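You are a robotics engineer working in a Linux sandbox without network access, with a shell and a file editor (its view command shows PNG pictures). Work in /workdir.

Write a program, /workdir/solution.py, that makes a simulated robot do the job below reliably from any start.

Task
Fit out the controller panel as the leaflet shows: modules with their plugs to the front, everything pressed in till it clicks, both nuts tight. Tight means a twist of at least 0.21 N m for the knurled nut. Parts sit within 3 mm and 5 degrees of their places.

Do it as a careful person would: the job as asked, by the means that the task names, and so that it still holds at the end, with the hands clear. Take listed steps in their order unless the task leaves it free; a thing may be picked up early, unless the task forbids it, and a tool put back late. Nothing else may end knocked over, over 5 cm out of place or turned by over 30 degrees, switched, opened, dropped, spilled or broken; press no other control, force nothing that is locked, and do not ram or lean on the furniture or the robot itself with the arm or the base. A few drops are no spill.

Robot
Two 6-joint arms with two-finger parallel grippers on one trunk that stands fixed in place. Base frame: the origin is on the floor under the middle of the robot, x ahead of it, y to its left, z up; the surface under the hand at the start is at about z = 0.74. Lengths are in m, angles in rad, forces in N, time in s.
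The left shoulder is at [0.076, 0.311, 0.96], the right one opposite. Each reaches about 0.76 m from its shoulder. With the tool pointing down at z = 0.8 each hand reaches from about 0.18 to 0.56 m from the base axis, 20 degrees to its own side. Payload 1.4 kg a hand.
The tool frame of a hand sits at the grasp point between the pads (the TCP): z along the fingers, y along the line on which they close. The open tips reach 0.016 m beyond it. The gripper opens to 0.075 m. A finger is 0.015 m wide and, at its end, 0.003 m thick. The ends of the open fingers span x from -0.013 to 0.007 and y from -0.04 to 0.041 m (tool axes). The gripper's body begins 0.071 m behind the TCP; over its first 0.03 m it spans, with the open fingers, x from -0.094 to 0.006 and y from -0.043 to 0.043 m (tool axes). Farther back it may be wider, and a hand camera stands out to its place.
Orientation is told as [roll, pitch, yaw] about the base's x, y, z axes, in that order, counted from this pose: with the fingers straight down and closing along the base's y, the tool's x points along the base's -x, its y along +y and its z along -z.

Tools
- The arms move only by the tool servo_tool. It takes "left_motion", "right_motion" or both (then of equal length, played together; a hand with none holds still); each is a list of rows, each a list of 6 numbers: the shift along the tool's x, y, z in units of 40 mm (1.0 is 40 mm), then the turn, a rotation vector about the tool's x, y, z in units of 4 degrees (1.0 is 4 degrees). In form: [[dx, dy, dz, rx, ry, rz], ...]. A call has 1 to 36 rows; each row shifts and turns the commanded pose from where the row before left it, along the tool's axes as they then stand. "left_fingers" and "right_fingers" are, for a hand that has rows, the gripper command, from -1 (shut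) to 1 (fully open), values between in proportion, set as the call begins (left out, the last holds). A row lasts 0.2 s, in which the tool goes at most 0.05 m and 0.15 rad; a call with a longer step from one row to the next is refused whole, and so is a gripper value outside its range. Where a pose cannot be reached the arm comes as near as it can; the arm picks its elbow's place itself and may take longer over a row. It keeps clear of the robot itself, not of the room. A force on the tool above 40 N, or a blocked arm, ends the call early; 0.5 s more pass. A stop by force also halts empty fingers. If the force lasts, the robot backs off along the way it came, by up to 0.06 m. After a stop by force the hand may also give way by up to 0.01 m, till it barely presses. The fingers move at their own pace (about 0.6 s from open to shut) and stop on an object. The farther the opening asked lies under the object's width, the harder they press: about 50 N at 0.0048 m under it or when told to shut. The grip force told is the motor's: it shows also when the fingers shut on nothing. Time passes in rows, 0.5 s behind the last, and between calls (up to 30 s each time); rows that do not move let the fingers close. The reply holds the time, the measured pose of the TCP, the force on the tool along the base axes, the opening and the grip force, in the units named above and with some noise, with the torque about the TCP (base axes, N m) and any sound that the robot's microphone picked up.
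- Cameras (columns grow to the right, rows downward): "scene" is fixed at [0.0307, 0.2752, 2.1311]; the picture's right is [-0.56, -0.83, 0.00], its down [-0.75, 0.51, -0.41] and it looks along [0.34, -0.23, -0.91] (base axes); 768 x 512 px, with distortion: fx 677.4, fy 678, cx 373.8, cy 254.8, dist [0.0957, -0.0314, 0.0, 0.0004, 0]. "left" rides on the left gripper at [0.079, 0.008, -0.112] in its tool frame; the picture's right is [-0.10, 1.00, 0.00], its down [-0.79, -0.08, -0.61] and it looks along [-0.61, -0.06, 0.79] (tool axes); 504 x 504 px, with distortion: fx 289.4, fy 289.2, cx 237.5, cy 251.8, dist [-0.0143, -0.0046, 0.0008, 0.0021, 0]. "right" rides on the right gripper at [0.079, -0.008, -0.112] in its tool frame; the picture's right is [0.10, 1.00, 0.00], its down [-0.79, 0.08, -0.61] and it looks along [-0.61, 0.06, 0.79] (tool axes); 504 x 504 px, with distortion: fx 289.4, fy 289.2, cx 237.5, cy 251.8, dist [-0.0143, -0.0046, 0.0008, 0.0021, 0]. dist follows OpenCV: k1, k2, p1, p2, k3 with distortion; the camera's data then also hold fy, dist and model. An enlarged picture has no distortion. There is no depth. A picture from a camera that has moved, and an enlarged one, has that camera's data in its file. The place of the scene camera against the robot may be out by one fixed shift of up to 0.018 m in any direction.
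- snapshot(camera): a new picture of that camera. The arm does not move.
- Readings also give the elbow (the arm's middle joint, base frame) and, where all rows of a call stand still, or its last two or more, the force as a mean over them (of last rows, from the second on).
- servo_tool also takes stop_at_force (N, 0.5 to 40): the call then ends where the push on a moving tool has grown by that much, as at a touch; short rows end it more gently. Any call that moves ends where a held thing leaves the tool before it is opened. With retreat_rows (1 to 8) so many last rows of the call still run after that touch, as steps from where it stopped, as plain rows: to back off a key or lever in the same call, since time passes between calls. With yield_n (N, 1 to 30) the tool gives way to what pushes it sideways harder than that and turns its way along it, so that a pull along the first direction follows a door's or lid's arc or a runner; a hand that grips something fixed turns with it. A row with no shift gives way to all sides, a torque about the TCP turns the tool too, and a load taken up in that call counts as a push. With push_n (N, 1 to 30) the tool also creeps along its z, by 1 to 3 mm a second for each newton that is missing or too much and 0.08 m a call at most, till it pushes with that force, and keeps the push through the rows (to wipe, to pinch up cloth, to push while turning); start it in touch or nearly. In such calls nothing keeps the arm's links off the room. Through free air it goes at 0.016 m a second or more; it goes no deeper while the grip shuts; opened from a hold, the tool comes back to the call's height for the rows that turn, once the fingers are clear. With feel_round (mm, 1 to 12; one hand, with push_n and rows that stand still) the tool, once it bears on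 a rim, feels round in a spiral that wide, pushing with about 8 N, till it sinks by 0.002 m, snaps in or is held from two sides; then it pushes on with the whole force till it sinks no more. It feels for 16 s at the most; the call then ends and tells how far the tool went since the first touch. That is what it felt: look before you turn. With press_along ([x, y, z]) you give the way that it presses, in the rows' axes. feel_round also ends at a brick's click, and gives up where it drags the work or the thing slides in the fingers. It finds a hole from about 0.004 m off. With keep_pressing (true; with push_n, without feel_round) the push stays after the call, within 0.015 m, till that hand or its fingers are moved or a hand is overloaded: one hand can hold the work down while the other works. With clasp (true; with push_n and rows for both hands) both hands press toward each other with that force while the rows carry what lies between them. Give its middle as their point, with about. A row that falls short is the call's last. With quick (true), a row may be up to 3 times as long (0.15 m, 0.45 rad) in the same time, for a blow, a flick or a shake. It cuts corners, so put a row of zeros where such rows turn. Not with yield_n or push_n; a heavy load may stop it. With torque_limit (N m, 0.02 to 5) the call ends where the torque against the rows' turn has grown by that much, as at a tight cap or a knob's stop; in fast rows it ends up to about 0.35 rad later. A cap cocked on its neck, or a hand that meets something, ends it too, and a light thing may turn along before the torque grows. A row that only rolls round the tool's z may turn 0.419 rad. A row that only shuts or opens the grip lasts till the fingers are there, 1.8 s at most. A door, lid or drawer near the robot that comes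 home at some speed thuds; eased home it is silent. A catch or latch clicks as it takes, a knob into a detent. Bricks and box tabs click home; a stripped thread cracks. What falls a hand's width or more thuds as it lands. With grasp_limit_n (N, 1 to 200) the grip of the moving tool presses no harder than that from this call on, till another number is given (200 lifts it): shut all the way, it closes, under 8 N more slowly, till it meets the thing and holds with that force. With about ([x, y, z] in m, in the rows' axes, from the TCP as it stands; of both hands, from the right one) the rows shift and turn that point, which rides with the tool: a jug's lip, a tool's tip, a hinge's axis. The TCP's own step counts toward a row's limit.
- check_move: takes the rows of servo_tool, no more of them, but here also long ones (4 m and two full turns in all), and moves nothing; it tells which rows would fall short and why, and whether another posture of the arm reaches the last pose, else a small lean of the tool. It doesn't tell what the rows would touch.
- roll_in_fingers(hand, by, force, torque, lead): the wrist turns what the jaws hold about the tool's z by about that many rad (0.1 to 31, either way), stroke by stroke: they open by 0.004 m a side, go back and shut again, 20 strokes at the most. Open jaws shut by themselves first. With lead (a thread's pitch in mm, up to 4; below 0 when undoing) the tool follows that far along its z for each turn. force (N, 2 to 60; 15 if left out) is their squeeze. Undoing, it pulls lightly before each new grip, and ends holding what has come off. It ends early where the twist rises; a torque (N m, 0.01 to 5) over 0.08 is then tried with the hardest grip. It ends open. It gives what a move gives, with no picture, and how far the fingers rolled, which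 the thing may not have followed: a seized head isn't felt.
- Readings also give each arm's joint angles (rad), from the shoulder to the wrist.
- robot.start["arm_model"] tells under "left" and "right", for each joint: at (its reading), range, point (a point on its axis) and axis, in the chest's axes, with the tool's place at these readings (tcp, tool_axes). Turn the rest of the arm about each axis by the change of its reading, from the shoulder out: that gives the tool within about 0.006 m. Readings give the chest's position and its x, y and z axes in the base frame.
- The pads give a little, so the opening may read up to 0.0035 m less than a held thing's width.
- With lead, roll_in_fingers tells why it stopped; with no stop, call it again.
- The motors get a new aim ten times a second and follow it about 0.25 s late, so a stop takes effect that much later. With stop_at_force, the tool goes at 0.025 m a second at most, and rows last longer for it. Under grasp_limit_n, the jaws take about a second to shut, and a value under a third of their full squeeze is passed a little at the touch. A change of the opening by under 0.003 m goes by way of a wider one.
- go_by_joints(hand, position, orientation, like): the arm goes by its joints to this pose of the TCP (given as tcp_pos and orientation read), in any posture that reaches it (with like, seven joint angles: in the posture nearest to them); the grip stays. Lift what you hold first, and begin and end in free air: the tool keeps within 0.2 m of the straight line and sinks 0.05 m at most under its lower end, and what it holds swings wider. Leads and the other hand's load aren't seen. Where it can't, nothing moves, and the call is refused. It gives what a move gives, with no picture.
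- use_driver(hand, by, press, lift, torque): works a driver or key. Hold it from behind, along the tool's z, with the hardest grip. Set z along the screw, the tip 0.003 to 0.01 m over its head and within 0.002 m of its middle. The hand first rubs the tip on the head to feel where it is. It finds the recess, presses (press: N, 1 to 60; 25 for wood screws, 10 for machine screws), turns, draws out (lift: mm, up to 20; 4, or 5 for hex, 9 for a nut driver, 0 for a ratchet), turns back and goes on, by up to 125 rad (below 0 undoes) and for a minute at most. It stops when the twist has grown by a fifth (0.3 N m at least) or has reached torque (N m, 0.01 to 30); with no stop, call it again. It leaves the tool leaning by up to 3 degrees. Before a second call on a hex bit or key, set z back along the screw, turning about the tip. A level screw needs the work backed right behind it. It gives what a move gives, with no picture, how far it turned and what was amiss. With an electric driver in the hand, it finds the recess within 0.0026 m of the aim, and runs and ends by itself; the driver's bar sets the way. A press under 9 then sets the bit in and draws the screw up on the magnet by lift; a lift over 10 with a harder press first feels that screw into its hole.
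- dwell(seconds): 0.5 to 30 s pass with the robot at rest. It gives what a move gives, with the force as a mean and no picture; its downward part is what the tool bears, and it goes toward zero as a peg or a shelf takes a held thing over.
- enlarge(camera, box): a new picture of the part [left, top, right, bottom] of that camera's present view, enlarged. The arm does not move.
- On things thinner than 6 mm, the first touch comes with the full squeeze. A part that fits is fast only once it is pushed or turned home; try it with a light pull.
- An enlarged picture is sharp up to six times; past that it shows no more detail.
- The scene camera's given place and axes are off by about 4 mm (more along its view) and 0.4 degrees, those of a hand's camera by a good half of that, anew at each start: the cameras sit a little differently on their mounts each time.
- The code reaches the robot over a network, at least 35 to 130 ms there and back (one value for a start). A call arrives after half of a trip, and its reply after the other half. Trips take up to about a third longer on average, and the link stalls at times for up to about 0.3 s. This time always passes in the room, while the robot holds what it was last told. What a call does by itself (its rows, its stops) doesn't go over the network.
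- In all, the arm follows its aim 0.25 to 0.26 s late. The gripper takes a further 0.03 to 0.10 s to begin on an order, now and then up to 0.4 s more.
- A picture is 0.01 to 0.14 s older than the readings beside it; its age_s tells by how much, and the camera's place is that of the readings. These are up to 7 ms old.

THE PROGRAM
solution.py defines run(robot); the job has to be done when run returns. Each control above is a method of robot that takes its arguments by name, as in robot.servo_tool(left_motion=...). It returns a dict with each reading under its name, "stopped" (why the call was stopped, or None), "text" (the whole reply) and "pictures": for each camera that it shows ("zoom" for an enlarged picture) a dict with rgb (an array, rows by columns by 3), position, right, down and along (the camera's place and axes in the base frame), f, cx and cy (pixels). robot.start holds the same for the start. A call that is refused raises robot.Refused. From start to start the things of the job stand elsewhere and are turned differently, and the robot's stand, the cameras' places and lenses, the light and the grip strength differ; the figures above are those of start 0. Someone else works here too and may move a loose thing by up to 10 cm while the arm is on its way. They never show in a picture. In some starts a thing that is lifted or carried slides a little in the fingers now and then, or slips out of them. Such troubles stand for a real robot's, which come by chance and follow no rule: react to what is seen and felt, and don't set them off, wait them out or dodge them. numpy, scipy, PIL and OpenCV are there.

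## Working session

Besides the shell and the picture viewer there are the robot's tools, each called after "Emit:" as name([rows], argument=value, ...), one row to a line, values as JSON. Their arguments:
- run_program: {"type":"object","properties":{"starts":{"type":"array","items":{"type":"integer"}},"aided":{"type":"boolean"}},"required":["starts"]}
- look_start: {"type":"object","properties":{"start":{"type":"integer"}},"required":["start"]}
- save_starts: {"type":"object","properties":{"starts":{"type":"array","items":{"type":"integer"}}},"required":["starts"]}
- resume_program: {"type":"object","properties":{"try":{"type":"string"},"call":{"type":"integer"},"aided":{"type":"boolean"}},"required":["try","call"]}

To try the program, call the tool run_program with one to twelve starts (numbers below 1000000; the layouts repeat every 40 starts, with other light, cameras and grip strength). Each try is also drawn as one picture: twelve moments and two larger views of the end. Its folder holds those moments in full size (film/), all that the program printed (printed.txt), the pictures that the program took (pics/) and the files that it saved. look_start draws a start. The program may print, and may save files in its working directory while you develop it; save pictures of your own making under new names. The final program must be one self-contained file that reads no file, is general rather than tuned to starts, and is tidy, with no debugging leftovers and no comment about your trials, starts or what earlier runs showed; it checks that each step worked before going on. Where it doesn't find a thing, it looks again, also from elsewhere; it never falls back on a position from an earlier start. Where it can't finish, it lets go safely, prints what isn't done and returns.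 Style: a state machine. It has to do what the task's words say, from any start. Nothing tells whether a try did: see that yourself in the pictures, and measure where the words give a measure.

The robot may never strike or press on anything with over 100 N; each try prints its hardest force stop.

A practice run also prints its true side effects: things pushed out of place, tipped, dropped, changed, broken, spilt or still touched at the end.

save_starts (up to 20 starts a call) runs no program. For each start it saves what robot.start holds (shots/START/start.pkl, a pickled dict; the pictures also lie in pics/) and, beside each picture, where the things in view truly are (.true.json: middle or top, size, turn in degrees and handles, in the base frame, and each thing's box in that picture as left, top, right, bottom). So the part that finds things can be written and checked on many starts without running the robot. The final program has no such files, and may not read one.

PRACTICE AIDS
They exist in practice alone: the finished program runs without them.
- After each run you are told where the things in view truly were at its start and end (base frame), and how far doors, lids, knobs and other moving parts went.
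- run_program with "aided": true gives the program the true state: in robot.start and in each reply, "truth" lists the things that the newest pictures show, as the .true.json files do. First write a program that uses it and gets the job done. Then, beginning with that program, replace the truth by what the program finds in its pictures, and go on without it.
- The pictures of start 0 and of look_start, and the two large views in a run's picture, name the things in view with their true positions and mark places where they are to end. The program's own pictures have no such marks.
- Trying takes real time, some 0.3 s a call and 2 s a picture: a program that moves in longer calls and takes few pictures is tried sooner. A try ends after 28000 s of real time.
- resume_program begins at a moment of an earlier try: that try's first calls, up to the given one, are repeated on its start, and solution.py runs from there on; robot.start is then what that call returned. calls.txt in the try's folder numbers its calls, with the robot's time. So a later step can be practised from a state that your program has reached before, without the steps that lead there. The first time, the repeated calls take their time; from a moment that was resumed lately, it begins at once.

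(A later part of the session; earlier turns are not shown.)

```bash
cd /workdir; sed -n 60,900p src/h_job.py
```

```text
        pictures = [whole]
        for corner in itertools.product(*map(np.linspace, low, high - size, counts)):
            reply = self.robot.enlarge(camera="scene", box=[int(v) for v in np.r_[corner, corner + size]])
            pictures.append(Picture(reply["pictures"]["zoom"]))
        for picture in pictures:
            picture.pose = self.scene_fix @ picture.pose
        return Overview(pictures, doubt_of((3, 3, 0.3), (0.3, 0.3, 2)))

    def hand_view(self, hand, point):
        """A hand camera's view down on a point of the table, set right by the panel if it shows; and its picture."""
        self.use(hand)
        picture = hand.look_at(np.asarray(point))
        if self.panel.pose is not None:
            hand.sight(self.panel, picture)
        picture.pose = hand.pose @ hand.mount
        gripper = gripper_shape(round(hand.opening), False), hand.pose
        return Overview([picture] + hand.sharp_pictures(), doubt_of((4, 4, 0.7), (0.5, 0.5, 2)), gripper), picture

    def all_views(self):
        """Views of the table from both hands, from near to far, and from the scene camera."""
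        aside = turned_about(UP, 2.4 * self.tries["find"], np.array([0.02, 0, 0]))[:2] * (self.tries["find"] > 1)
        return [self.hand_view(hand, (x, y * hand.way) + aside)[0] for hand in self.hands[::-1]
                for x, y in ((0.42, 0.25), (0.57, 0.3), (0.7, 0.3))] + [self.scene_view()]

    def search_for(self, things, views, ghosts=()):
        """Searches the views for the things and notes those that they show. The larger ones come first, and a part
        that fits only poorly waits till the others have taken their places."""
        order = ["module", "rack", "bar", "relay", "fuse", "plug", "nut", "rest"]
        old = {thing: thing.pose for thing in things}
        for thing in things:
            thing.pose = None
        queue = sorted(things, key=lambda thing: order.index(thing.name.split()[-1]))
        for number, thing in enumerate(queue):
            known = [other for other in self.things if other.pose is not None] + list(ghosts)
            sought = thing.from_afar if thing.loose else thing
            lost = bool(self.tries["find"] or self.misses > 1) and sought.name == self.part.from_afar.name
            fit, view = search_views(views, sought, known, lost)
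            least = FOUND - 0.04 * min(self.tries["find"], 3) * (old[thing] is None) if thing.loose else 0.35
            if thing.loose and 0.35 < fit.score < SURE and number < len(things) - 1:
                queue.append(thing)
            elif fit.score > least:
                thing.lies(fit.pose, fit.doubt + view.doubt)
                thing.lightness = view.lightness(thing.shape, fit.pose) if fit.score > 0.65 else None
            elif fit.score > 0.35:
                self.hunches[thing] = fit.pose[:2, 3]
        for kind in self.midway:
            self.tell_grey_from_white(kind)
        for thing, pose in old.items():
            if thing.pose is None and pose is not None and not any(
                    other.pose is not None and other.loose and np.linalg.norm(other.pose[:3, 3] - pose[:3, 3]) < 15 * MM
                    for other in self.things):
                thing.pose = pose

    def tell_grey_from_white(self, kind):
        """Of a grey and a white part, the lighter is the white one.
        Where only one was plainly seen, it is judged by what lies midway."""
        pair = [part for part in self.waiting if part.kind is kind and part.colour in ("grey", "white")]
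        if len(pair) == 2:
            seen = [None if part.pose is None else part.lightness for part in pair]
            grey, white = (lightness or self.midway[kind] for lightness in seen)
            if grey > white:
                self.swap(*pair)
            if all(seen) and abs(np.log(grey / white)) > 0.15:
                self.midway[kind] = np.sqrt(grey * white)

    def search_by_hand(self, hand, point):
        """Searches around a point of the table for what is missing; gives the picture."""
        view, picture = self.hand_view(hand, point)
        self.search_for([thing for thing in self.things if thing.pose is None], [view])
        return picture

    def use(self, hand):
        self.hand = hand
        for other in self.hands:
            if other is not hand:
                other.park()

    def survey(self):
        """Finds the panel, and by it how the scene camera truly stands."""
        self.scene_fix = np.eye(4)
        view = self.scene_view()
        fit = search(view, self.panel, [])
        if fit.score < 0.45:
            return self.survey_by_hand
        fit = view.fit(self.panel, fit.pose, doubt_of((10, 10, 12), (0.5, 0.5, 1)), (), (7, 4, 3, 3))
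        self.note_panel(fit.pose)
        self.scene_fix = self.panel.pose @ inv(fit.pose)
        return self.calibrate

    def survey_by_hand(self):
        """Looks for the panel with the hands' cameras, where the scene camera doesn't show it."""
        self.scene_fix = np.eye(4)
        self.panel.pose = None
        for y, hand in itertools.product((0.05, 0.25), self.hands):
            view, picture = self.hand_view(hand, (0.55, y * hand.way))
            fit = search(view, self.panel, [])
            if fit.pose is not None:
                fit = hand.find(self.panel, picture, fit.pose, doubt_of(12, 3), fit.pose[:3, 3])
            if fit.score > PLAIN:
                self.note_panel(nudged(fit.pose, np.r_[0, 0, 0, turn_between(fit.pose[:3, 2], UP)], picture.eye))
                return self.calibrate
        return self.survey

    def note_panel(self, pose):
        """The panel lies level on the table, and all else is measured against it."""
        self.panel.lies(frame((*pose[:2, 3], TABLE_Z)) @ yawed(yaw_of(pose)), doubt_of(0.15, 0.07))

    def calibrate(self):
        """Lets each hand learn how its camera sits and how far its arm is out, by looking at the panel."""
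        for hand in self.hands:
            hand.calibrate()
        for hand in self.hands:
            self.use(hand)
            seen = 0
            for x, y, z, lean in ((-130, 110, 180, 12), (-35, 30, 140, 35)):
                hand.travel(self.panel.pose @ shift(x, y * hand.way, z) @ leaning(0, lean * DEG), FULL_OPENING, 3)
                seen += hand.sight(self.panel, hand.picture())
            if not seen:
                return self.survey_by_hand
        return self.take_stock

    def take_stock(self):
        """Finds all things on the table; the bar once more, when it is known what it may rest on."""
        views = self.all_views()
        for things in (self.things[1:], [part for part in self.waiting if part.kind is BAR]):
            self.search_for(things, views)
        return self.tour

    def find(self):
        """Looks for all waiting parts anew; every other time, not where that was in vain."""
        self.search_for(list(self.waiting), self.all_views(), self.ghosts if self.tries["find"] % 2 else ())
        return self.tour

    def tour(self):
        """Goes over the table with the hands' cameras while a part is missing; first to where it seemed to show."""
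        for part in self.waiting:
            spot = self.hunches.pop(part, None)
            if part.pose is None and spot is not None:
                self.search_by_hand(self.hands[int(spot[1] < 0)], spot)
        spots = [(0.55, 0.03), (0.64, 0.45), (0.68, 0.15), (0.33, 0.08), (0.4, 0.47)]
        aside = turned_about(UP, 2.4 * self.tries["tour"], np.array([0.03, 0, 0]))[:2]
        for (x, y), hand in itertools.product(spots, self.hands):
            if all(part.pose is not None for part in self.waiting):
                break
            self.search_by_hand(hand, (x, y * hand.way) + aside)
        return self.choose

    def look_around(self):
        """Looks for the part around the spot where it was last known to be, on the table and up on the panel."""
        hand, part = self.hand, self.part
        last, part.pose = part.pose, None
        self.misses += 1
        picture = self.search_by_hand(hand, last[:2, 3])
        if part.pose is None or np.linalg.norm(last[:2, 3] - part.goal[:2, 3]) < 25 * MM:
            fit = hand.find(part, picture, last, doubt_of(5, 5), last[:3, 3])
            if fit.score > PLAIN:
                part.lies(fit.pose, fit.doubt + doubt_of(2, 1))
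        return self.shun(last) if part.pose is None or self.misses % 4 == 0 else self.choose

    def shun(self, pose):
        """Notes that the part wasn't to be had at a pose, so that it is sought elsewhere first."""
        self.ghosts = self.ghosts[-3:] + [Thing("ghost", self.part.shape, True).lies(pose)]
        self.part.pose = None
        return self.find

    # ------------------------------------------------------------ choosing

    def choose(self):
        """Takes up the next part in the leaflet's order; of two like parts, the one that is easier to get.
        The relays are settled before the bar covers them, the other parts when nothing can brush them any more."""
        if any(hand.popped for hand in self.hands):
            return self.inspect
        kinds = (PLUG, FUSE) if not self.waiting else (RELAY,) if self.waiting[0].kind is BAR else ()
        unsettled = [part for part in self.done if part.kind in kinds and not part.settled]
        if unsettled:
            self.part = unsettled[0]
            return self.settle
        if not self.waiting:
            return self.finish
        if self.waiting[0].kind is BAR and not self.inspected:
            return self.inspect
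        self.part = part = self.waiting[0]
        twin = next((other for other in self.waiting[1:] if other.name == part.name and other.pose is not None), None)
        if twin is not None:
            efforts = []
            for _ in range(2):
                efforts.append(self.effort(part))
                self.swap(part, twin)
            if efforts[1] < efforts[0] or part.pose is None:
                self.swap(part, twin)
        return self.find if part.pose is None else self.way_home() or self.plan

    def effort(self, part):
        if part.pose is not None and np.linalg.norm(part.pose[:2, 3] - part.goal[:2, 3]) < 10 * MM:
            return 0.0
        move = None if part.pose is None else self.plan_for(part).next_move()
        return np.inf if move is None else move.cost

    def way_home(self):
        """The state that brings the part home if it already stands in its place."""
        if self.part.started and self.tries["press"] < 6:
            return self.reach_nut if self.part.kind is NUT else self.press
        return None

    @staticmethod
    def swap(part, twin):
        for note in ("pose", "doubt", "lightness"):
            vars(part)[note], vars(twin)[note] = vars(twin)[note], vars(part)[note]

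    def plan_for(self, part, things=None):
        return Planner(self.hands, part, self.things if things is None else things, self.failures)

    def plan(self):
        """Finds a move for the next part. Where that is awkward, the bar is pulled nearer or room is made first."""
        self.part = part = self.waiting[0]
        self.planner = self.plan_for(part)
        self.move = move = self.planner.next_move()
        if tilt_of(part.pose) < ON_EDGE:
            part.lay = part.middle
        in_vain = [tug for tug in self.tugs if np.linalg.norm(gap(tug.origin, part.pose)[:3]) < 12 * MM
                   and abs(tilt_of(tug.origin) - tilt_of(part.pose)) < ASLANT]
        if part.kind is BAR and (move is None or self.hard_to_grip(move) and len(in_vain) < 2 and len(self.tugs) < 8):
            self.tug = Drag(self.hands, part, self.things, in_vain)
            if np.isfinite(self.tug.cost):
                return self.drag
        if move is None or move.cost > AWKWARD and self.tries["set_down"] < 3:
            self.make_room(np.inf if move is None else move.cost)
        return self.shun(part.pose) if self.move is None else self.approach

    def hard_to_grip(self, move):
        """Whether the bar doesn't lie flat, or the fingers would have to turn it far where they have little hold."""
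        bar = self.part
        return tilt_of(bar.pose) > ASLANT or move.skew > 20 * DEG and (bar.on_table or len(self.failures) > 2)

    def make_room(self, cost):
        """Where a much easier move is barred by loose parts, plans to take the worst of these out of the way."""
        easy = self.plan_for(self.part, [thing for thing in self.things if not thing.loose]).next_move()
        if easy is None or easy.cost > cost - 2.5:
            return
        least = self.plan_for(self.part, []).hindrance(easy)
        harms = {other: self.plan_for(self.part, [other]).hindrance(easy) - least
                 for other in self.waiting[1:] if other.pose is not None}
        for other in sorted((other for other in harms if harms[other] > 0.8), key=harms.get, reverse=True):
            planner = self.plan_for(other)
            move = planner.move_aside()
            if move is not None and move.cost < cost + 3:
                self.part, self.planner, self.move = other, planner, move
                return

    def drag(self):
        """Pulls the bar nearer or pushes it flat."""
        hand, part, tug = self.tug.hand, self.part, self.tug
        self.use(hand)
        hand.travel(tug.start(32), 0)
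        self.origin = part.pose
        for height in (12, 2 * tug.hooked):
            if not hand.sight_closely(part, hand.picture()):
                return self.look_around
            if self.has_moved(10, 8):
                return self.plan
            hand.glide([tug.start(height)], 0.25)
        self.tugs.append(tug)
        tug.run()
        hand.lift(35)
        self.failures.clear()
        self.misses = 0
        return self.look_around

    # ------------------------------------------------------------ picking up

    def above(self, height):
        """The tool's pose for the planned grip, raised till the fingertips are so many mm over the part."""
        part = self.part
        pose = part.footing @ self.move.entry
        up = UP if part.kind is BAR else part.footing[:3, :3] @ upward_axis(part.footing)
        top = (apply(part.pose, part.shape.corners) @ up).max()
        return frame(up * (top + height * MM - (apply(pose, PAD * MM) @ up).min())) @ pose

    def approach(self):
        """Goes over the part and makes sure that it is still there."""
        hand, part, move = self.move.hand, self.part, self.move
        self.use(hand)
        openings = np.minimum(move.span + np.array([18, 13, 8]), FULL_OPENING)
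        costs = strain(hand, np.array([part.footing @ move.entry] * 3), openings, self.planner.terrain)
        self.failures.append(move)
        hand.travel(self.above(25), openings[np.argmin(costs + [0, 0.3, 1])])
        self.origin = part.pose
        if not hand.sight(part, hand.picture()):
            return self.look_around
        self.failures.pop()
        return self.way_home() or (self.plan if self.has_moved(8, 10) else self.pick)
< truncated lines 292-442 >
...nd.catch, 3, 2.5
        else:
            forces, depth, enough, least = CLICK_FORCES, kind.touch, np.inf, min(3.5, kind.touch - kind.catch - 0.3)
        aside = self.miss[:2] - descent.spot
        sunk, righting = self.sunk(self.miss), np.zeros(2)
        for i, force in enumerate(forces):
            if sunk > 1.5:
                step, steer = np.r_[righting, (2 - depth) * MM], (0, 0)
            else:
                step, steer = np.zeros(3), -2 * aside / max(np.linalg.norm(aside), 1 * MM)
            descent.press(force, step, steer, 1.5 * (i > 0), 0.15 * (i > 0 and kind is BAR))
            if hand.heard("snap"):
                return self.let_go
            pose = hand.load_in_place()
            miss = self.miss if pose is None else gap(self.over_seat(0), pose)
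            if np.linalg.norm(miss[:2]) > 8 * MM:
                return self.back_off
            sunk = sunk if pose is None else self.sunk(miss)
            if kind is MODULE and pose is not None and not aslant:
                righting = np.clip(2 * gap_at(pose, self.over_seat(0), hand.pose[:3, 3])[:2], -6 * MM, 6 * MM)
            if sunk > enough or i > 0 and sunk < least:
                break
        if sunk < least:
            return self.adjust
        return self.regrip if aslant else self.let_go

    def regrip(self):
        """Takes the module that stands aslant in its bay by its very top, where the fingers clear its neighbour."""
        hand, part = self.hand, self.part
        hand.relax()
        part.lies(hand.pose @ hand.hold, doubt_of(2, 2))
        goal, level = hand.pose, (part.kind.height - TOP_GRIP) * MM
        hand.release(5)
        for look in range(4):
            excess, goal_excess = (level - apply(inv(part.pose) @ pose, PAD * MM)[:, 2].min()
                                   for pose in (hand.pose, goal))
            if look and abs(excess) < 1.2 * MM:
                break
            hand.glide([frame(part.pose[:3, 2] * goal_excess) @ goal], 0.2)
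            picture = hand.close_up(part, part.pose)
            fit = hand.find(part, picture, part.pose, doubt_of(2, 2), hand.pose[:3, 3])
            part.pose = fit.pose if fit.score > SEEN else part.pose
        hand.send(hand.aim, 0, still=2)
        if abs(hand.opening - self.move.width + 1) > 3:
            hand.grip(self.move.width + 5)
            hand.lift(25)
            return self.check
        hand.load, hand.hold = part, inv(hand.pose) @ part.pose
        picture = hand.close_up(part, part.pose, part.goal)
        hand.sight(self.panel, picture, part.goal[:3, 3])
        hand.sight_load(picture, 2, 2)
        self.move.target = part.goal
        self.miss = gap(self.over_seat(0), hand.pose @ hand.hold)
        self.descent = Descent(hand, self.over_seat(0) @ inv(hand.hold), self.over_seat(0)[:3, 3])
        return self.push

    def let_go(self):
        """Opens the fingers and lifts them off; beside a module's neighbour, no wider than need be."""
        hand, part = self.hand, self.part
        hand.relax()
        part.lies(hand.pose @ hand.hold, doubt_of(2, 2))
        if part.kind is MODULE:
            hand.release(3.5, -part.goal[:3, 1] * MM)
        else:
            hand.release(5)
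        hand.lift(32)
        return self.reach_nut if part.kind is NUT else self.check

    def check(self):
        """Looks whether the part sits in its place, and whether it has clicked."""
        hand, part = self.hand, self.part
        seat = part.nearest_seat(part.pose)
        picture = hand.close_up(part, seat, raised(seat, 10 * MM))
        hand.sight(self.panel, picture, seat[:3, 3])
        clicked = hand.heard("snap")
        part.clicked |= clicked
        shares = (0,) if clicked else (0, 0.5, 1) if part.kind is BAR else (0.8,)
        fit = max((hand.find(part, picture, between(seat, part.pose, share), doubt_of((1, 1, 3), 2), seat[:3, 3])
                   for share in shares), key=lambda fit: fit.score)
        if fit.score < (PLAIN if part.kind is BAR else SEEN):
            return self.fitted if clicked else self.look_around
        part.pose = fit.pose
        off = part.off_seat(fit.pose)
        if not part.started:
            return self.fitted if clicked and off[2] < 4.5 * MM else self.plan
        level = tilt_of(fit.pose) < (1.5 if part.kind is BAR else 3) * DEG or self.tries["press"] >= 3
        if clicked or off[2] < 1.5 * MM and level and (part.clicked or part.kind is BAR):
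            return self.fitted
        return self.way_home() or self.plan

    def press(self):
        """Presses a part home that stands in its place."""
        part = self.part
        length = np.ptp(part.shape.solids[0][2][:, 0]) / MM
        spot = np.array([np.clip(70 * part.pose[2, 0], -length / 5, length / 5), 0, part.kind.height]) * MM
        top = apply(part.pose, spot)
        righting = (apply(part.nearest_seat(part.pose), spot) - top) * (1, 1, 0)
        descent = self.touch(top, Terrain([thing for thing in self.things if thing is not part]))
        if descent is None:
            return self.plan
        for i, force in enumerate((8, 8) if part.kind is BAR else CLICK_FORCES[:2]):
            if not self.hand.heard("snap"):
                descent.press(force, 0.6 * righting, wiggle=1.5 * i)
        self.lift_off()
        return self.check

    def settle(self):
        """Presses a part flat that has clicked in, and with a plug its module: their catches let them lean."""
        part = self.part
        if self.tries["settle"] > 3:
            print(f"The {part.name} has clicked in, but couldn't be pressed flat.")
        elif not self.pressed_flat(part):
            return self.choose
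        part.settled = True
        self.tries.clear()
        return self.choose

    def pressed_flat(self, part):
        """Presses on the middle of a fitted part; False where the fingertips didn't get there or slid off."""
        self.assemble([other for other in self.done if other is not part])
        terrain = Terrain(self.things)
        self.assemble(self.done)
        descent = self.touch(apply(part.goal, UP * part.kind.height * MM), terrain)
        if descent is None:
            return False
        hand, leeway = self.hand, np.r_[np.ptp(part.shape.solids[0][2][:, :2], axis=0) / 5, 5 * MM]
        for _ in range(4):
            error = hand.panel_error(part, hand.close_up(part, part.goal))
            miss = gap_at(descent.goal, hand.pose if error is None else inv(error) @ hand.pose, descent.point)
            if (np.abs(miss[:3]) < leeway).all():
                before = hand.pose
                descent.press(SETTLE_FORCE, np.zeros(3))
                sunk = gap_at(hand.pose, before, descent.point)[2]
                self.lift_off()
                return sunk < 6 * MM
            descent.take_out(miss)
            descent.run()
        self.lift_off()
        return False

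    def touch(self, top, terrain):
        """Sets the fingertips on a spot of the part's top, so far apart that it can't rock under them.
        Gives their descent; None where neither hand gets there."""
        opening = max(np.ptp(self.part.shape.solids[0][2][:, 1]) / MM - 11, 0)
        tools = [leaning(yaw_of(self.panel.pose) + yaw * DEG, lean * DEG)
                 for yaw in range(-30, 31, 15) for lean in range(10, 61, 5)]
        poses = np.array([frame(top) @ shift(*-apply(tool, FINGER_TIP)) @ tool for tool in tools])
        costs = [strain(hand, raised(poses, 2 * MM), opening, terrain) + 0.3 * (hand is not self.hand)
                 + 3 * poses[:, 2, 2] + np.abs(poses[:, 0, 1]) for hand in self.hands]
        if not np.isfinite(costs).any():
            return None
        side, best = np.unravel_index(np.argmin(costs), np.shape(costs))
        hand = self.hands[side]
        self.use(hand)
        hand.travel(raised(poses[best], 16 * MM), opening)
        hand.sight(self.panel, hand.picture(), top)
        descent = Descent(hand, poses[best], top)
        hand.sounds.clear()
        descent.run()
        return descent

    def lift_off(self):
        self.hand.relax()
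        self.hand.glide([raised(self.hand.pose, 20 * MM)], 0.4, 40)

    # ------------------------------------------------------------ the nuts

    def measure_nut(self):
        """How many mm the nut stands over its seat; None where it isn't seen on its stud."""
        hand, part = self.hand, self.part
        picture = hand.close_up(part, part.pose, part.goal)
        hand.sight(self.panel, picture, part.pose[:3, 3])
        fit = hand.find(part, picture, part.pose, doubt_of((0.7, 0.7, 2.5), 1), part.pose[:3, 3])
        if fit.score < 0.8 * SEEN:
            return None
        part.pose = raised(part.goal, fit.pose[2, 3] - part.goal[2, 3])
        return (part.pose[2, 3] - part.goal[2, 3]) / MM

    def reach_nut(self):
        """Brings the open fingers around the nut on its stud."""
        part = self.part
        part.lies(raised(part.goal, np.clip(part.pose[2, 3] - part.goal[2, 3], 0, NUT.catch * MM)), doubt_of(2, 2))
        self.strokes = Strokes(self.hands, part, Terrain([thing for thing in self.things if thing is not part]))
        self.use(self.strokes.hand)
        self.hand.travel(self.strokes.start(NUT.catch + 22), Strokes.OPENING)
        height = self.measure_nut()
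        if height is None:
            return self.look_around
        self.hand.glide([self.strokes.start(height + 6)], 0.3)
        self.hand.sight(self.panel, self.hand.close_up(part, part.pose), part.pose[:3, 3])
        self.hand.glide([self.strokes.start(height)], 0.2)
        self.heights = [height]
        return self.tighten if height < 1.5 and self.tries["screw"] > 8 else self.screw

    def screw(self):
        """Gives the nut a stroke and watches it sink."""
        heights = self.heights
        self.strokes.line_up(heights[-1])
        self.strokes.turn(heights[-1])
        self.strokes.go_back(heights[-1])
        height = self.measure_nut()
        if height is None:
            self.hand.lift(30)
            return self.reach_nut
        heights.append(height)
        return self.tighten if len(heights) > 2 and heights[-3] - height < 0.4 and height < 1.5 else self.screw

    def tighten(self):
        """Twists the nut tight; screws on where it turns out not to be down yet."""
        height = self.heights[-1]
        self.strokes.line_up(height)
        twist = self.strokes.tighten()
        if twist < max(Strokes.FIRM - 0.05 * (self.tries["tighten"] - 1), TIGHT + TWIST_DOUBT):
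            self.strokes.go_back(height)
            return self.screw
        print(f"A nut stands a twist that reads {twist:.2f} N m.")
        self.hand.grip(Strokes.OPENING)
        self.hand.lift(40)
        return self.fitted

    def fitted(self):
        """Counts the part as one with the panel from now on."""
        self.done.append(self.part)
        self.assemble(self.done)
        self.waiting.remove(self.part)
        self.things.remove(self.part)
        for notes in (self.tries, self.failures, self.ghosts):
            notes.clear()
        return self.choose

    def assemble(self, parts):
        self.panel.shape = functools.reduce(lambda shape, part: shape.joined(part.shape, part.seat), parts,
                                            panel_shape())

    def inspect(self):
        """Looks over the parts that have clicked in, and puts those that have come loose back on the list."""
        self.inspected = not any(part.kind.foot for part in self.waiting)
        plugged = [part.colour for part in self.done if part.kind is PLUG]
        bare = [part for part in self.done if not (part.kind is MODULE and part.colour in plugged)]
        for row in filter(None, ([part for part in bare if part.kind is kind] for kind in (MODULE, PLUG, RELAY, FUSE))):
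            aside = np.mean([part.seat[1, 3] for part in row]) / MM
            hand = self.hands[0 if aside > -10 else 1]
            self.use(hand)
            hand.travel(self.panel.pose @ shift(-90, aside, 135) @ leaning(0, 20 * DEG), FULL_OPENING, 3)
            hand.sight(self.panel, hand.picture())
            for part in row:
                self.assemble([other for other in self.done if other is not part])
                if not self.still_home(part):
                    self.done.remove(part)
                    self.things.append(part)
                    self.waiting = sorted(self.waiting + [part], key=self.parts.index)
                self.assemble(self.done)
        for hand in self.hands:
            hand.popped = False
        return self.choose

    def still_home(self, part):
        """Whether a part is still pressed in; if not, notes where it is."""
        hand, seat = self.hand, part.goal
        picture = hand.close_up(part, seat, raised(seat, 10 * MM))
        hand.sight(self.panel, picture, seat[:3, 3])
        fit = hand.find(part, picture, raised(seat, 1.5 * MM), doubt_of((0.7, 0.7, 3), 1.5), seat[:3, 3])
        part.lies(fit.pose if fit.score > SEEN else None, doubt_of(2, 2))
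        sits_well = part.off_seat(fit.pose)[2] < 2.6 * MM and tilt_of(fit.pose) < 4 * DEG
        return fit.count < 30 or fit.score > 0.3 and (fit.score < SEEN or sits_well)

    # ------------------------------------------------------------ trouble and the end

    def recover(self):
        """After a move was cut short or the load was lost: backs off upward and carries on from there."""
        hand = self.hand
        if hand is None or self.panel.pose is None:
            return self.survey
        if hand.load and hand.heard("snap"):
            return self.let_go
        opening = None if hand.load else min(hand.opening + 8, FULL_OPENING)
        if hand.overstretched:
            hand.fold_back()
        hand.send(hand.q + hand.lag[:, 0], opening, grasp_limit_n=200)
        if not hand.hoist(hand.aloft(raised(hand.pose, 20 * MM))):
            return self.let_go
        if self.part is None:
            return self.calibrate if self.tries["calibrate"] < 2 else self.take_stock
        if hand.load:
            return self.carry if self.tries["recover"] % 4 else self.set_down
        lying = self.part in self.waiting and self.part.pose is not None and not self.part.started
        return self.look_around if lying else self.choose

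    def finish(self):
        """Tells what isn't done, puts down what a hand still holds and takes both hands away."""
        if self.waiting:
            print("Not done:", ", ".join(part.name for part in self.waiting))
        else:
            print("The panel is fitted out.")
        with contextlib.suppress(Trouble, self.robot.Refused):
            if self.hand is not None and self.hand.load:
                self.set_down()
        for hand, _ in itertools.product(self.hands, range(3)):
            with contextlib.suppress(Trouble, self.robot.Refused):
                if not hand.parked:
                    hand.release(8)
                    hand.park()


def run(robot):
    Job(robot).run()
```

Emit:
run_program(starts=[1001,1006,1010,1013,1019,1022,1027,1030,1035,1038])

```text
start 1001: the program ran to its end; ended at 1357 s after 864 calls; force stops 0; side effects: none; picture: runs/036_start1001/film.png
truly, at the start (base frame, m): hold-down bar middle [0.671, -0.246, 0.751], turned -128.0 degrees; power module middle [0.563, 0.234, 0.772], turned -113.0 degrees; processor module middle [0.645, 0.38, 0.772], turned -77.0 degrees; safety module middle [0.564, 0.386, 0.772], turned -81.0 degrees; input module middle [0.665, 0.291, 0.772], turned -71.0 degrees; output module middle [0.672, 0.228, 0.772], turned -113.0 degrees; terminal plug middle [0.48, 0.363, 0.754], turned -90.0 degrees; terminal plug middle [0.48, 0.287, 0.754], turned -90.0 degrees; terminal plug middle [0.48, 0.401, 0.754], turned -90.0 degrees; terminal plug middle [0.48, 0.325, 0.754], turned -90.0 degrees; terminal plug middle [0.48, 0.249, 0.754], turned -90.0 degrees; plug-in relay middle [0.458, -0.147, 0.76], turned -67.0 degrees; plug-in relay middle [0.361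, -0.141, 0.76], turned -77.0 degrees; plug-in relay middle [0.43, -0.321, 0.76], turned -114.0 degrees; plug-in relay middle [0.508, -0.332, 0.76], turned -48.0 degrees; blade fuse middle [0.565, -0.225, 0.759], turned -90.0 degrees
truly, at the end (base frame, m): hold-down bar middle [0.671, -0.246, 0.751], turned -128.0 degrees; power module middle [0.617, 0.092, 0.779], turned -90.0 degrees; processor module middle [0.617, 0.061, 0.779], turned -90.0 degrees; safety module middle [0.617, 0.03, 0.779], turned -90.0 degrees; input module middle [0.617, -0.001, 0.779], turned -90.0 degrees; output module middle [0.616, -0.032, 0.779], turned -90.0 degrees; terminal plug middle [0.605, 0.092, 0.816], turned -91.0 degrees; terminal plug middle [0.605, 0.062, 0.816], turned -90.0 degrees; terminal plug middle [0.605, 0.031, 0.816], turned -90.0 degrees; terminal plug middle [0.604, 0.0, 0.817], turned -90.0 degrees; terminal plug middle [0.603, -0.032, 0.817], turned -91.0 degrees; plug-in relay middle [0.527, 0.126, 0.774], turned -90.0 degrees; plug-in relay middle [0.322, -0.094, 0.751], turned 83.0 degrees; plug-in relay middle [0.43, -0.321, 0.76], turned -114.0 degrees; plug-in relay middle [0.527, 0.096, 0.775], turned 91.0 degrees; blade fuse middle [0.565, -0.225, 0.759], turned -90.0 degrees
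Not done: teal relay, orange relay, yellow fuse, green fuse, red fuse, tin bar, brass nut, brass nut

start 1006: the program ran to its end; ended at 1596 s after 860 calls; force stops 1, the hardest at 40 N; side effects: none; picture: runs/036_start1006/film.png
truly, at the start (base frame, m): hold-down bar middle [0.643, -0.232, 0.754], turned -91.0 degrees; power module middle [0.559, 0.252, 0.772], turned -83.0 degrees; processor module middle [0.68, 0.372, 0.772], turned -87.0 degrees; safety module middle [0.574, 0.392, 0.772], turned -82.0 degrees; input module middle [0.687, 0.291, 0.772], turned -82.0 degrees; output module middle [0.586, 0.326, 0.772], turned -79.0 degrees; terminal plug middle [0.48, 0.363, 0.754], turned -90.0 degrees; terminal plug middle [0.48, 0.287, 0.754], turned -90.0 degrees; terminal plug middle [0.48, 0.401, 0.754], turned -90.0 degrees; terminal plug middle [0.48, 0.325, 0.754], turned -90.0 degrees; terminal plug middle [0.48, 0.249, 0.754], turned -90.0 degrees; plug-in relay middle [0.367, -0.109, 0.76], turned -88.0 degrees; plug-in relay middle [0.517, -0.166, 0.76], turned -79.0 degrees; plug-in relay middle [0.479, -0.241, 0.76], turned -89.0 degrees; plug-in relay middle [0.473, -0.347, 0.76], turned -92.0 degrees; blade fuse middle [0.565, -0.225, 0.759], turned -90.0 degrees
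truly, at the end (base frame, m): hold-down bar middle [0.526, 0.081, 0.798], turned -90.0 degrees; power module middle [0.617, 0.092, 0.779], turned -90.0 degrees; processor module middle [0.617, 0.061, 0.779], turned -90.0 degrees; safety module middle [0.617, 0.03, 0.779], turned -90.0 degrees; input module middle [0.617, -0.001, 0.779], turned -91.0 degrees; output module middle [0.617, -0.032, 0.779], turned -90.0 degrees; terminal plug middle [0.605, 0.092, 0.816], turned -92.0 degrees; terminal plug middle [0.605, 0.061, 0.816], turned -90.0 degrees; terminal plug middle [0.605, 0.03, 0.816], turned -89.0 degrees; terminal plug middle [0.605, -0.001, 0.816], turned -90.0 degrees; terminal plug middle [0.605, -0.032, 0.816], turned -89.0 degrees; plug-in relay middle [0.527, 0.126, 0.774], turned -90.0 degrees; plug-in relay middle [0.527, 0.066, 0.774], turned -90.0 degrees; plug-in relay middle [0.527, 0.036, 0.774], turned -90.0 degrees; plug-in relay middle [0.527, 0.096, 0.774], turned -91.0 degrees; blade fuse middle [0.527, -0.042, 0.767], turned -90.0 degrees
pick: stopped in row 1 (left hand): the force on the tool passed its limit at 40 N (the readings are from after the stop); the commanded pose is now the measured one
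A nut stands a twist that reads 0.66 N m.
A nut stands a twist that reads 0.58 N m.
The panel is fitted out.

start 1010: the program ran to its end; ended at 1693 s after 939 calls; force stops 1, the hardest at 40 N; side effects: none; picture: runs/036_start1010/film.png
truly, at the start (base frame, m): hold-down bar middle [0.697, -0.254, 0.749], turned -83.0 degrees; power module middle [0.55, 0.241, 0.772], turned -108.0 degrees; processor module middle [0.69, 0.374, 0.772], turned -77.0 degrees; safety module middle [0.564, 0.387, 0.772], turned -82.0 degrees; input module middle [0.69, 0.257, 0.772], turned -69.0 degrees; output module middle [0.539, 0.323, 0.772], turned -111.0 degrees; terminal plug middle [0.48, 0.363, 0.754], turned -90.0 degrees; terminal plug middle [0.48, 0.287, 0.754], turned -90.0 degrees; terminal plug middle [0.48, 0.401, 0.754], turned -90.0 degrees; terminal plug middle [0.48, 0.325, 0.754], turned -90.0 degrees; terminal plug middle [0.48, 0.249, 0.754], turned -90.0 degrees; plug-in relay middle [0.427, -0.157, 0.76], turned -90.0 degrees; plug-in relay middle [0.387, -0.112, 0.76], turned -77.0 degrees; plug-in relay middle [0.413, -0.295, 0.76], turned -79.0 degrees; plug-in relay middle [0.46, -0.331, 0.76], turned -96.0 degrees; blade fuse middle [0.565, -0.225, 0.759], turned -90.0 degrees
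truly, at the end (base frame, m): hold-down bar middle [0.526, 0.08, 0.798], turned -90.0 degrees; power module middle [0.617, 0.092, 0.779], turned -90.0 degrees; processor module middle [0.617, 0.061, 0.779], turned -90.0 degrees; safety module middle [0.617, 0.03, 0.779], turned -90.0 degrees; input module middle [0.617, -0.001, 0.779], turned -90.0 degrees; output module middle [0.617, -0.032, 0.779], turned -90.0 degrees; terminal plug middle [0.605, 0.092, 0.816], turned -89.0 degrees; terminal plug middle [0.605, 0.061, 0.816], turned -90.0 degrees; terminal plug middle [0.605, 0.03, 0.816], turned -91.0 degrees; terminal plug middle [0.605, -0.001, 0.816], turned -90.0 degrees; terminal plug middle [0.605, -0.032, 0.816], turned -88.0 degrees; plug-in relay middle [0.527, 0.036, 0.774], turned -90.0 degrees; plug-in relay middle [0.527, 0.096, 0.775], turned -90.0 degrees; plug-in relay middle [0.527, 0.126, 0.774], turned -90.0 degrees; plug-in relay middle [0.527, 0.066, 0.774], turned -90.0 degrees; blade fuse middle [0.527, -0.042, 0.767], turned -90.0 degrees
push: stopped in row 7 (left hand): the force on the tool passed its limit at 40 N (the readings are from after the stop); the commanded pose is now the measured one
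A nut stands a twist that reads 0.60 N m.
tighten: the arm was held up
recover: out of reach
A nut stands a twist that reads 0.60 N m.
A nut stands a twist that reads 0.60 N m.
The panel is fitted out.

start 1013: the program ran to its end; ended at 1710 s after 976 calls; force stops 0; side effects: none; picture: runs/036_start1013/film.png
truly, at the start (base frame, m): hold-down bar middle [0.667, -0.271, 0.754], turned -87.0 degrees; power module middle [0.564, 0.254, 0.772], turned -110.0 degrees; processor module middle [0.668, 0.356, 0.772], turned -76.0 degrees; safety module middle [0.571, 0.382, 0.772], turned -120.0 degrees; input module middle [0.69, 0.268, 0.772], turned -104.0 degrees; output module middle [0.569, 0.317, 0.772], turned -93.0 degrees; terminal plug middle [0.48, 0.363, 0.754], turned -90.0 degrees; terminal plug middle [0.48, 0.287, 0.754], turned -90.0 degrees; terminal plug middle [0.48, 0.401, 0.754], turned -90.0 degrees; terminal plug middle [0.48, 0.325, 0.754], turned -90.0 degrees; terminal plug middle [0.48, 0.249, 0.754], turned -90.0 degrees; plug-in relay middle [0.5, -0.176, 0.76], turned -60.0 degrees; plug-in relay middle [0.491, -0.223, 0.76], turned -104.0 degrees; plug-in relay middle [0.427, -0.269, 0.76], turned -99.0 degrees; plug-in relay middle [0.525, -0.314, 0.76], turned -50.0 degrees; blade fuse middle [0.565, -0.225, 0.759], turned -90.0 degrees
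truly, at the end (base frame, m): hold-down bar middle [0.526, 0.081, 0.798], turned -90.0 degrees; power module middle [0.617, 0.092, 0.779], turned -90.0 degrees; processor module middle [0.617, 0.061, 0.779], turned -90.0 degrees; safety module middle [0.617, 0.03, 0.779], turned -90.0 degrees; input module middle [0.617, -0.001, 0.779], turned -90.0 degrees; output module middle [0.617, -0.032, 0.779], turned -90.0 degrees; terminal plug middle [0.605, 0.092, 0.816], turned -90.0 degrees; terminal plug middle [0.605, 0.061, 0.816], turned -91.0 degrees; terminal plug middle [0.605, 0.03, 0.816], turned -90.0 degrees; terminal plug middle [0.604, -0.002, 0.816], turned -90.0 degrees; terminal plug middle [0.605, -0.032, 0.816], turned -90.0 degrees; plug-in relay middle [0.527, 0.126, 0.774], turned -90.0 degrees; plug-in relay middle [0.527, 0.066, 0.774], turned -90.0 degrees; plug-in relay middle [0.527, 0.036, 0.774], turned -90.0 degrees; plug-in relay middle [0.527, 0.096, 0.774], turned 90.0 degrees; blade fuse middle [0.527, -0.042, 0.767], turned -90.0 degrees
let_go: the arm was held up
screw: stopped in row 16 (left hand): the held thing left the tool; the commanded pose is now the measured one
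A nut stands a twist that reads 0.59 N m.
screw: out of reach
A nut stands a twist that reads 0.65 N m.
The panel is fitted out.

start 1019: the program ran to its end; ended at 1794 s after 993 calls; force stops 1, the hardest at 40 N; side effects: none; picture: runs/036_start1019/film.png
truly, at the start (base frame, m): hold-down bar middle [0.708, -0.222, 0.744], turned -94.0 degrees; power module middle [0.551, 0.241, 0.772], turned -89.0 degrees; processor module middle [0.653, 0.38, 0.772], turned -97.0 degrees; safety module middle [0.694, 0.311, 0.772], turned -72.0 degrees; input module middle [0.657, 0.248, 0.772], turned -68.0 degrees; output module middle [0.592, 0.32, 0.772], turned -92.0 degrees; terminal plug middle [0.48, 0.363, 0.754], turned -90.0 degrees; terminal plug middle [0.48, 0.287, 0.754], turned -90.0 degrees; terminal plug middle [0.48, 0.401, 0.754], turned -90.0 degrees; terminal plug middle [0.48, 0.325, 0.754], turned -90.0 degrees; terminal plug middle [0.48, 0.249, 0.754], turned -90.0 degrees; plug-in relay middle [0.353, -0.053, 0.76], turned -97.0 degrees; plug-in relay middle [0.465, -0.209, 0.76], turned -131.0 degrees; plug-in relay middle [0.408, -0.284, 0.76], turned -109.0 degrees; plug-in relay middle [0.396, -0.332, 0.76], turned -84.0 degrees; blade fuse middle [0.565, -0.225, 0.759], turned -90.0 degrees
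truly, at the end (base frame, m): hold-down bar middle [0.526, 0.081, 0.798], turned -90.0 degrees; power module middle [0.617, 0.092, 0.779], turned -90.0 degrees; processor module middle [0.617, 0.061, 0.779], turned -90.0 degrees; safety module middle [0.617, 0.03, 0.779], turned -90.0 degrees; input module middle [0.617, -0.001, 0.779], turned -90.0 degrees; output module middle [0.616, -0.032, 0.78], turned -90.0 degrees; terminal plug middle [0.605, 0.092, 0.816], turned -89.0 degrees; terminal plug middle [0.605, 0.061, 0.816], turned -90.0 degrees; terminal plug middle [0.605, 0.03, 0.816], turned -90.0 degrees; terminal plug middle [0.604, -0.001, 0.816], turned -90.0 degrees; terminal plug middle [0.603, -0.032, 0.816], turned -90.0 degrees; plug-in relay middle [0.527, 0.126, 0.774], turned -90.0 degrees; plug-in relay middle [0.527, 0.096, 0.774], turned -90.0 degrees; plug-in relay middle [0.527, 0.036, 0.774], turned -89.0 degrees; plug-in relay middle [0.527, 0.066, 0.774], turned 90.0 degrees; blade fuse middle [0.527, -0.042, 0.767], turned -90.0 degrees
back_off: stopped in row 1 (left hand): the force on the tool passed its limit at 40 N (the readings are from after the stop); the commanded pose is now the measured one
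screw: stopped in row 19 (left hand): the held thing left the tool; the commanded pose is now the measured one
A nut stands a twist that reads 0.68 N m.
A nut stands a twist that reads 0.66 N m.
The panel is fitted out.

start 1022: the program ran to its end; ended at 1713 s after 970 calls; force stops 0; side effects: none; picture: runs/036_start1022/film.png
truly, at the start (base frame, m): hold-down bar middle [0.655, -0.233, 0.754], turned -90.0 degrees; power module middle [0.581, 0.23, 0.772], turned -71.0 degrees; processor module middle [0.767, 0.235, 0.772], turned -71.0 degrees; safety module middle [0.678, 0.356, 0.772], turned -97.0 degrees; input module middle [0.676, 0.275, 0.772], turned -96.0 degrees; output module middle [0.568, 0.301, 0.772], turned -68.0 degrees; terminal plug middle [0.48, 0.363, 0.754], turned -90.0 degrees; terminal plug middle [0.48, 0.287, 0.754], turned -90.0 degrees; terminal plug middle [0.48, 0.401, 0.754], turned -90.0 degrees; terminal plug middle [0.48, 0.325, 0.754], turned -90.0 degrees; terminal plug middle [0.48, 0.249, 0.754], turned -90.0 degrees; plug-in relay middle [0.363, -0.132, 0.76], turned -115.0 degrees; plug-in relay middle [0.387, -0.233, 0.76], turned -80.0 degrees; plug-in relay middle [0.488, -0.267, 0.76], turned -101.0 degrees; plug-in relay middle [0.397, -0.284, 0.76], turned -115.0 degrees; blade fuse middle [0.565, -0.225, 0.759], turned -90.0 degrees
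truly, at the end (base frame, m): hold-down bar middle [0.527, 0.082, 0.798], turned -90.0 degrees; power module middle [0.617, 0.092, 0.779], turned -91.0 degrees; processor module middle [0.617, 0.061, 0.779], turned -90.0 degrees; safety module middle [0.617, 0.03, 0.779], turned -90.0 degrees; input module middle [0.617, -0.001, 0.779], turned -90.0 degrees; output module middle [0.617, -0.032, 0.779], turned -90.0 degrees; terminal plug middle [0.605, 0.092, 0.816], turned -91.0 degrees; terminal plug middle [0.605, 0.061, 0.816], turned -91.0 degrees; terminal plug middle [0.605, 0.03, 0.816], turned -91.0 degrees; terminal plug middle [0.605, -0.001, 0.816], turned -90.0 degrees; terminal plug middle [0.605, -0.032, 0.816], turned -90.0 degrees; plug-in relay middle [0.527, 0.126, 0.774], turned -90.0 degrees; plug-in relay middle [0.527, 0.066, 0.774], turned -91.0 degrees; plug-in relay middle [0.527, 0.036, 0.774], turned -90.0 degrees; plug-in relay middle [0.527, 0.096, 0.774], turned -90.0 degrees; blade fuse middle [0.527, -0.042, 0.767], turned -90.0 degrees
pick: the part slipped out of the fingers
A nut stands a twist that reads 0.68 N m.
A nut stands a twist that reads 0.56 N m.
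The panel is fitted out.

start 1027: the program ran to its end; ended at 1910 s after 1064 calls; force stops 2, the hardest at 40 N; side effects: none; picture: runs/036_start1027/film.png
truly, at the start (base frame, m): hold-down bar middle [0.677, -0.236, 0.754], turned -86.0 degrees; power module middle [0.561, 0.249, 0.772], turned -95.0 degrees; processor module middle [0.669, 0.378, 0.772], turned -87.0 degrees; safety module middle [0.58, 0.413, 0.772], turned -61.0 degrees; input module middle [0.784, 0.179, 0.772], turned -54.0 degrees; output module middle [0.57, 0.318, 0.772], turned -86.0 degrees; terminal plug middle [0.48, 0.363, 0.754], turned -90.0 degrees; terminal plug middle [0.48, 0.287, 0.754], turned -90.0 degrees; terminal plug middle [0.48, 0.401, 0.754], turned -90.0 degrees; terminal plug middle [0.48, 0.325, 0.754], turned -90.0 degrees; terminal plug middle [0.48, 0.249, 0.754], turned -90.0 degrees; plug-in relay middle [0.501, -0.187, 0.76], turned -71.0 degrees; plug-in relay middle [0.42, -0.165, 0.76], turned -88.0 degrees; plug-in relay middle [0.431, -0.22, 0.76], turned -116.0 degrees; plug-in relay middle [0.365, -0.249, 0.76], turned -52.0 degrees; blade fuse middle [0.565, -0.225, 0.759], turned -90.0 degrees
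truly, at the end (base frame, m): hold-down bar middle [0.526, 0.082, 0.798], turned -90.0 degrees; power module middle [0.617, 0.092, 0.779], turned -90.0 degrees; processor module middle [0.617, 0.061, 0.779], turned -90.0 degrees; safety module middle [0.617, 0.03, 0.779], turned -90.0 degrees; input module middle [0.617, -0.001, 0.779], turned -91.0 degrees; output module middle [0.617, -0.032, 0.779], turned -90.0 degrees; terminal plug middle [0.605, 0.092, 0.816], turned -90.0 degrees; terminal plug middle [0.605, 0.061, 0.816], turned -90.0 degrees; terminal plug middle [0.605, 0.031, 0.816], turned -91.0 degrees; terminal plug middle [0.605, -0.001, 0.816], turned -90.0 degrees; terminal plug middle [0.605, -0.032, 0.816], turned -90.0 degrees; plug-in relay middle [0.527, 0.036, 0.774], turned 90.0 degrees; plug-in relay middle [0.527, 0.066, 0.774], turned -89.0 degrees; plug-in relay middle [0.527, 0.126, 0.774], turned -90.0 degrees; plug-in relay middle [0.527, 0.096, 0.774], turned 90.0 degrees; blade fuse middle [0.527, -0.042, 0.767], turned -90.0 degrees
back_off: the arm was held up
push: stopped in row 12 (right hand): the force on the tool passed its limit at 40 N (the readings are from after the stop); the commanded pose is now the measured one
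land: stopped in row 4 (right hand): the force on the tool passed its limit at 40 N (the readings are from after the stop); the commanded pose is now the measured one
A nut stands a twist that reads 0.56 N m.
screw: stopped in row 15 (right hand): the held thing left the tool; the commanded pose is now the measured one
A nut stands a twist that reads 0.55 N m.
The panel is fitted out.

start 1030: the program ran to its end; ended at 1819 s after 1061 calls; force stops 0; side effects: none; picture: runs/036_start1030/film.png
truly, at the start (base frame, m): hold-down bar middle [0.695, -0.234, 0.75], turned -81.0 degrees; power module middle [0.556, 0.239, 0.772], turned -76.0 degrees; processor module middle [0.746, 0.282, 0.772], turned -76.0 degrees; safety module middle [0.587, 0.367, 0.772], turned -79.0 degrees; input module middle [0.664, 0.285, 0.772], turned -75.0 degrees; output module middle [0.579, 0.295, 0.772], turned -92.0 degrees; terminal plug middle [0.48, 0.363, 0.754], turned -90.0 degrees; terminal plug middle [0.48, 0.287, 0.754], turned -90.0 degrees; terminal plug middle [0.48, 0.401, 0.754], turned -90.0 degrees; terminal plug middle [0.48, 0.325, 0.754], turned -90.0 degrees; plug-in relay middle [0.414, -0.091, 0.76], turned -108.0 degrees; plug-in relay middle [0.374, -0.182, 0.76], turned -56.0 degrees; plug-in relay middle [0.517, -0.285, 0.76], turned -54.0 degrees; plug-in relay middle [0.405, -0.279, 0.76], turned -95.0 degrees; blade fuse middle [0.565, -0.225, 0.759], turned -90.0 degrees; blade fuse middle [0.565, -0.263, 0.759], turned -90.0 degrees
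truly, at the end (base frame, m): hold-down bar middle [0.526, 0.082, 0.798], turned -90.0 degrees; power module middle [0.617, 0.092, 0.779], turned -90.0 degrees; processor module middle [0.617, 0.061, 0.779], turned -90.0 degrees; safety module middle [0.617, 0.03, 0.779], turned -90.0 degrees; input module middle [0.617, -0.001, 0.779], turned -90.0 degrees; output module middle [0.617, -0.032, 0.779], turned -90.0 degrees; terminal plug middle [0.606, 0.092, 0.816], turned -90.0 degrees; terminal plug middle [0.605, 0.061, 0.816], turned -90.0 degrees; terminal plug middle [0.606, 0.03, 0.816], turned -90.0 degrees; terminal plug middle [0.605, -0.001, 0.816], turned -90.0 degrees; terminal plug middle [0.605, -0.033, 0.816], turned -90.0 degrees; plug-in relay middle [0.527, 0.036, 0.774], turned -89.0 degrees; plug-in relay middle [0.527, 0.096, 0.774], turned -90.0 degrees; plug-in relay middle [0.527, 0.126, 0.774], turned -91.0 degrees; plug-in relay middle [0.527, 0.066, 0.775], turned -89.0 degrees; blade fuse middle [0.527, -0.042, 0.767], turned -90.0 degrees
screw: stopped in row 8 (left hand): the held thing left the tool; the commanded pose is now the measured one
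A nut stands a twist that reads 0.60 N m.
pick: the part slipped out of the fingers
pick: the part slipped out of the fingers
A nut stands a twist that reads 0.61 N m.
The panel is fitted out.

start 1035: the program ran to its end; ended at 1683 s after 955 calls; force stops 0; side effects: none; picture: runs/036_start1035/film.png
truly, at the start (base frame, m): hold-down bar middle [0.691, -0.2, 0.749], turned -87.0 degrees; power module middle [0.581, 0.235, 0.772], turned -62.0 degrees; processor module middle [0.756, 0.324, 0.772], turned -89.0 degrees; safety module middle [0.627, 0.37, 0.772], turned -75.0 degrees; input module middle [0.685, 0.218, 0.772], turned -114.0 degrees; output module middle [0.536, 0.316, 0.772], turned -95.0 degrees; terminal plug middle [0.48, 0.363, 0.754], turned -90.0 degrees; terminal plug middle [0.48, 0.287, 0.754], turned -90.0 degrees; terminal plug middle [0.48, 0.401, 0.754], turned -90.0 degrees; terminal plug middle [0.48, 0.249, 0.754], turned -90.0 degrees; plug-in relay middle [0.512, -0.166, 0.76], turned -75.0 degrees; plug-in relay middle [0.434, -0.171, 0.76], turned -95.0 degrees; plug-in relay middle [0.462, -0.267, 0.76], turned -93.0 degrees; plug-in relay middle [0.38, -0.308, 0.76], turned -42.0 degrees; blade fuse middle [0.565, -0.225, 0.759], turned -90.0 degrees; blade fuse middle [0.565, -0.263, 0.759], turned -90.0 degrees
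truly, at the end (base frame, m): hold-down bar middle [0.527, 0.082, 0.798], turned 90.0 degrees; power module middle [0.617, 0.092, 0.779], turned -90.0 degrees; processor module middle [0.617, 0.061, 0.779], turned -91.0 degrees; safety module middle [0.617, 0.03, 0.779], turned -90.0 degrees; input module middle [0.617, -0.001, 0.779], turned -91.0 degrees; output module middle [0.617, -0.032, 0.779], turned -90.0 degrees; terminal plug middle [0.605, 0.092, 0.816], turned -91.0 degrees; terminal plug middle [0.605, 0.061, 0.816], turned -91.0 degrees; terminal plug middle [0.605, 0.03, 0.816], turned -90.0 degrees; terminal plug middle [0.605, -0.001, 0.816], turned -90.0 degrees; terminal plug middle [0.605, -0.032, 0.816], turned -90.0 degrees; plug-in relay middle [0.527, 0.036, 0.774], turned -90.0 degrees; plug-in relay middle [0.527, 0.066, 0.774], turned -90.0 degrees; plug-in relay middle [0.527, 0.126, 0.774], turned -90.0 degrees; plug-in relay middle [0.527, 0.096, 0.774], turned 90.0 degrees; blade fuse middle [0.527, -0.042, 0.767], turned -90.0 degrees
screw: stopped in row 21 (left hand): the held thing left the tool; the commanded pose is now the measured one
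A nut stands a twist that reads 0.57 N m.
A nut stands a twist that reads 0.57 N m.
The panel is fitted out.

start 1038: the program ran to its end; ended at 1911 s after 1043 calls; force stops 0; side effects: none; picture: runs/036_start1038/film.png
truly, at the start (base frame, m): hold-down bar middle [0.66, -0.235, 0.754], turned -90.0 degrees; power module middle [0.58, 0.245, 0.772], turned -98.0 degrees; processor module middle [0.746, 0.278, 0.772], turned -123.0 degrees; safety module middle [0.628, 0.369, 0.772], turned -76.0 degrees; input module middle [0.659, 0.304, 0.772], turned -80.0 degrees; output module middle [0.584, 0.304, 0.772], turned -101.0 degrees; terminal plug middle [0.48, 0.363, 0.754], turned -90.0 degrees; terminal plug middle [0.48, 0.287, 0.754], turned -90.0 degrees; terminal plug middle [0.48, 0.401, 0.754], turned -90.0 degrees; terminal plug middle [0.48, 0.325, 0.754], turned -90.0 degrees; terminal plug middle [0.48, 0.249, 0.754], turned -90.0 degrees; plug-in relay middle [0.399, -0.047, 0.76], turned -133.0 degrees; plug-in relay middle [0.411, -0.134, 0.76], turned -83.0 degrees; plug-in relay middle [0.474, -0.245, 0.76], turned -72.0 degrees; plug-in relay middle [0.542, -0.389, 0.76], turned -75.0 degrees; blade fuse middle [0.565, -0.225, 0.759], turned -90.0 degrees
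truly, at the end (base frame, m): hold-down bar middle [0.526, 0.08, 0.798], turned -90.0 degrees; power module middle [0.617, 0.092, 0.779], turned -90.0 degrees; processor module middle [0.617, 0.061, 0.779], turned -90.0 degrees; safety module middle [0.617, 0.03, 0.779], turned -90.0 degrees; input module middle [0.617, -0.001, 0.779], turned -90.0 degrees; output module middle [0.617, -0.032, 0.779], turned -90.0 degrees; terminal plug middle [0.605, 0.092, 0.816], turned -90.0 degrees; terminal plug middle [0.605, 0.061, 0.816], turned -90.0 degrees; terminal plug middle [0.605, 0.03, 0.816], turned -89.0 degrees; terminal plug middle [0.605, -0.001, 0.816], turned -89.0 degrees; terminal plug middle [0.605, -0.032, 0.816], turned -89.0 degrees; plug-in relay middle [0.527, 0.126, 0.774], turned 90.0 degrees; plug-in relay middle [0.527, 0.096, 0.774], turned -90.0 degrees; plug-in relay middle [0.466, 0.036, 0.76], turned 90.0 degrees; plug-in relay middle [0.527, 0.066, 0.774], turned 90.0 degrees; blade fuse middle [0.527, -0.042, 0.767], turned -90.0 degrees
approach: stopped in row 4 (right hand): the held thing left the tool; the commanded pose is now the measured one
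The orange relay has clicked in, but couldn't be pressed flat.
screw: stopped in row 22 (left hand): the held thing left the tool; the commanded pose is now the measured one
A nut stands a twist that reads 0.62 N m.
A nut stands a twist that reads 0.61 N m.
The panel is fitted out.
```

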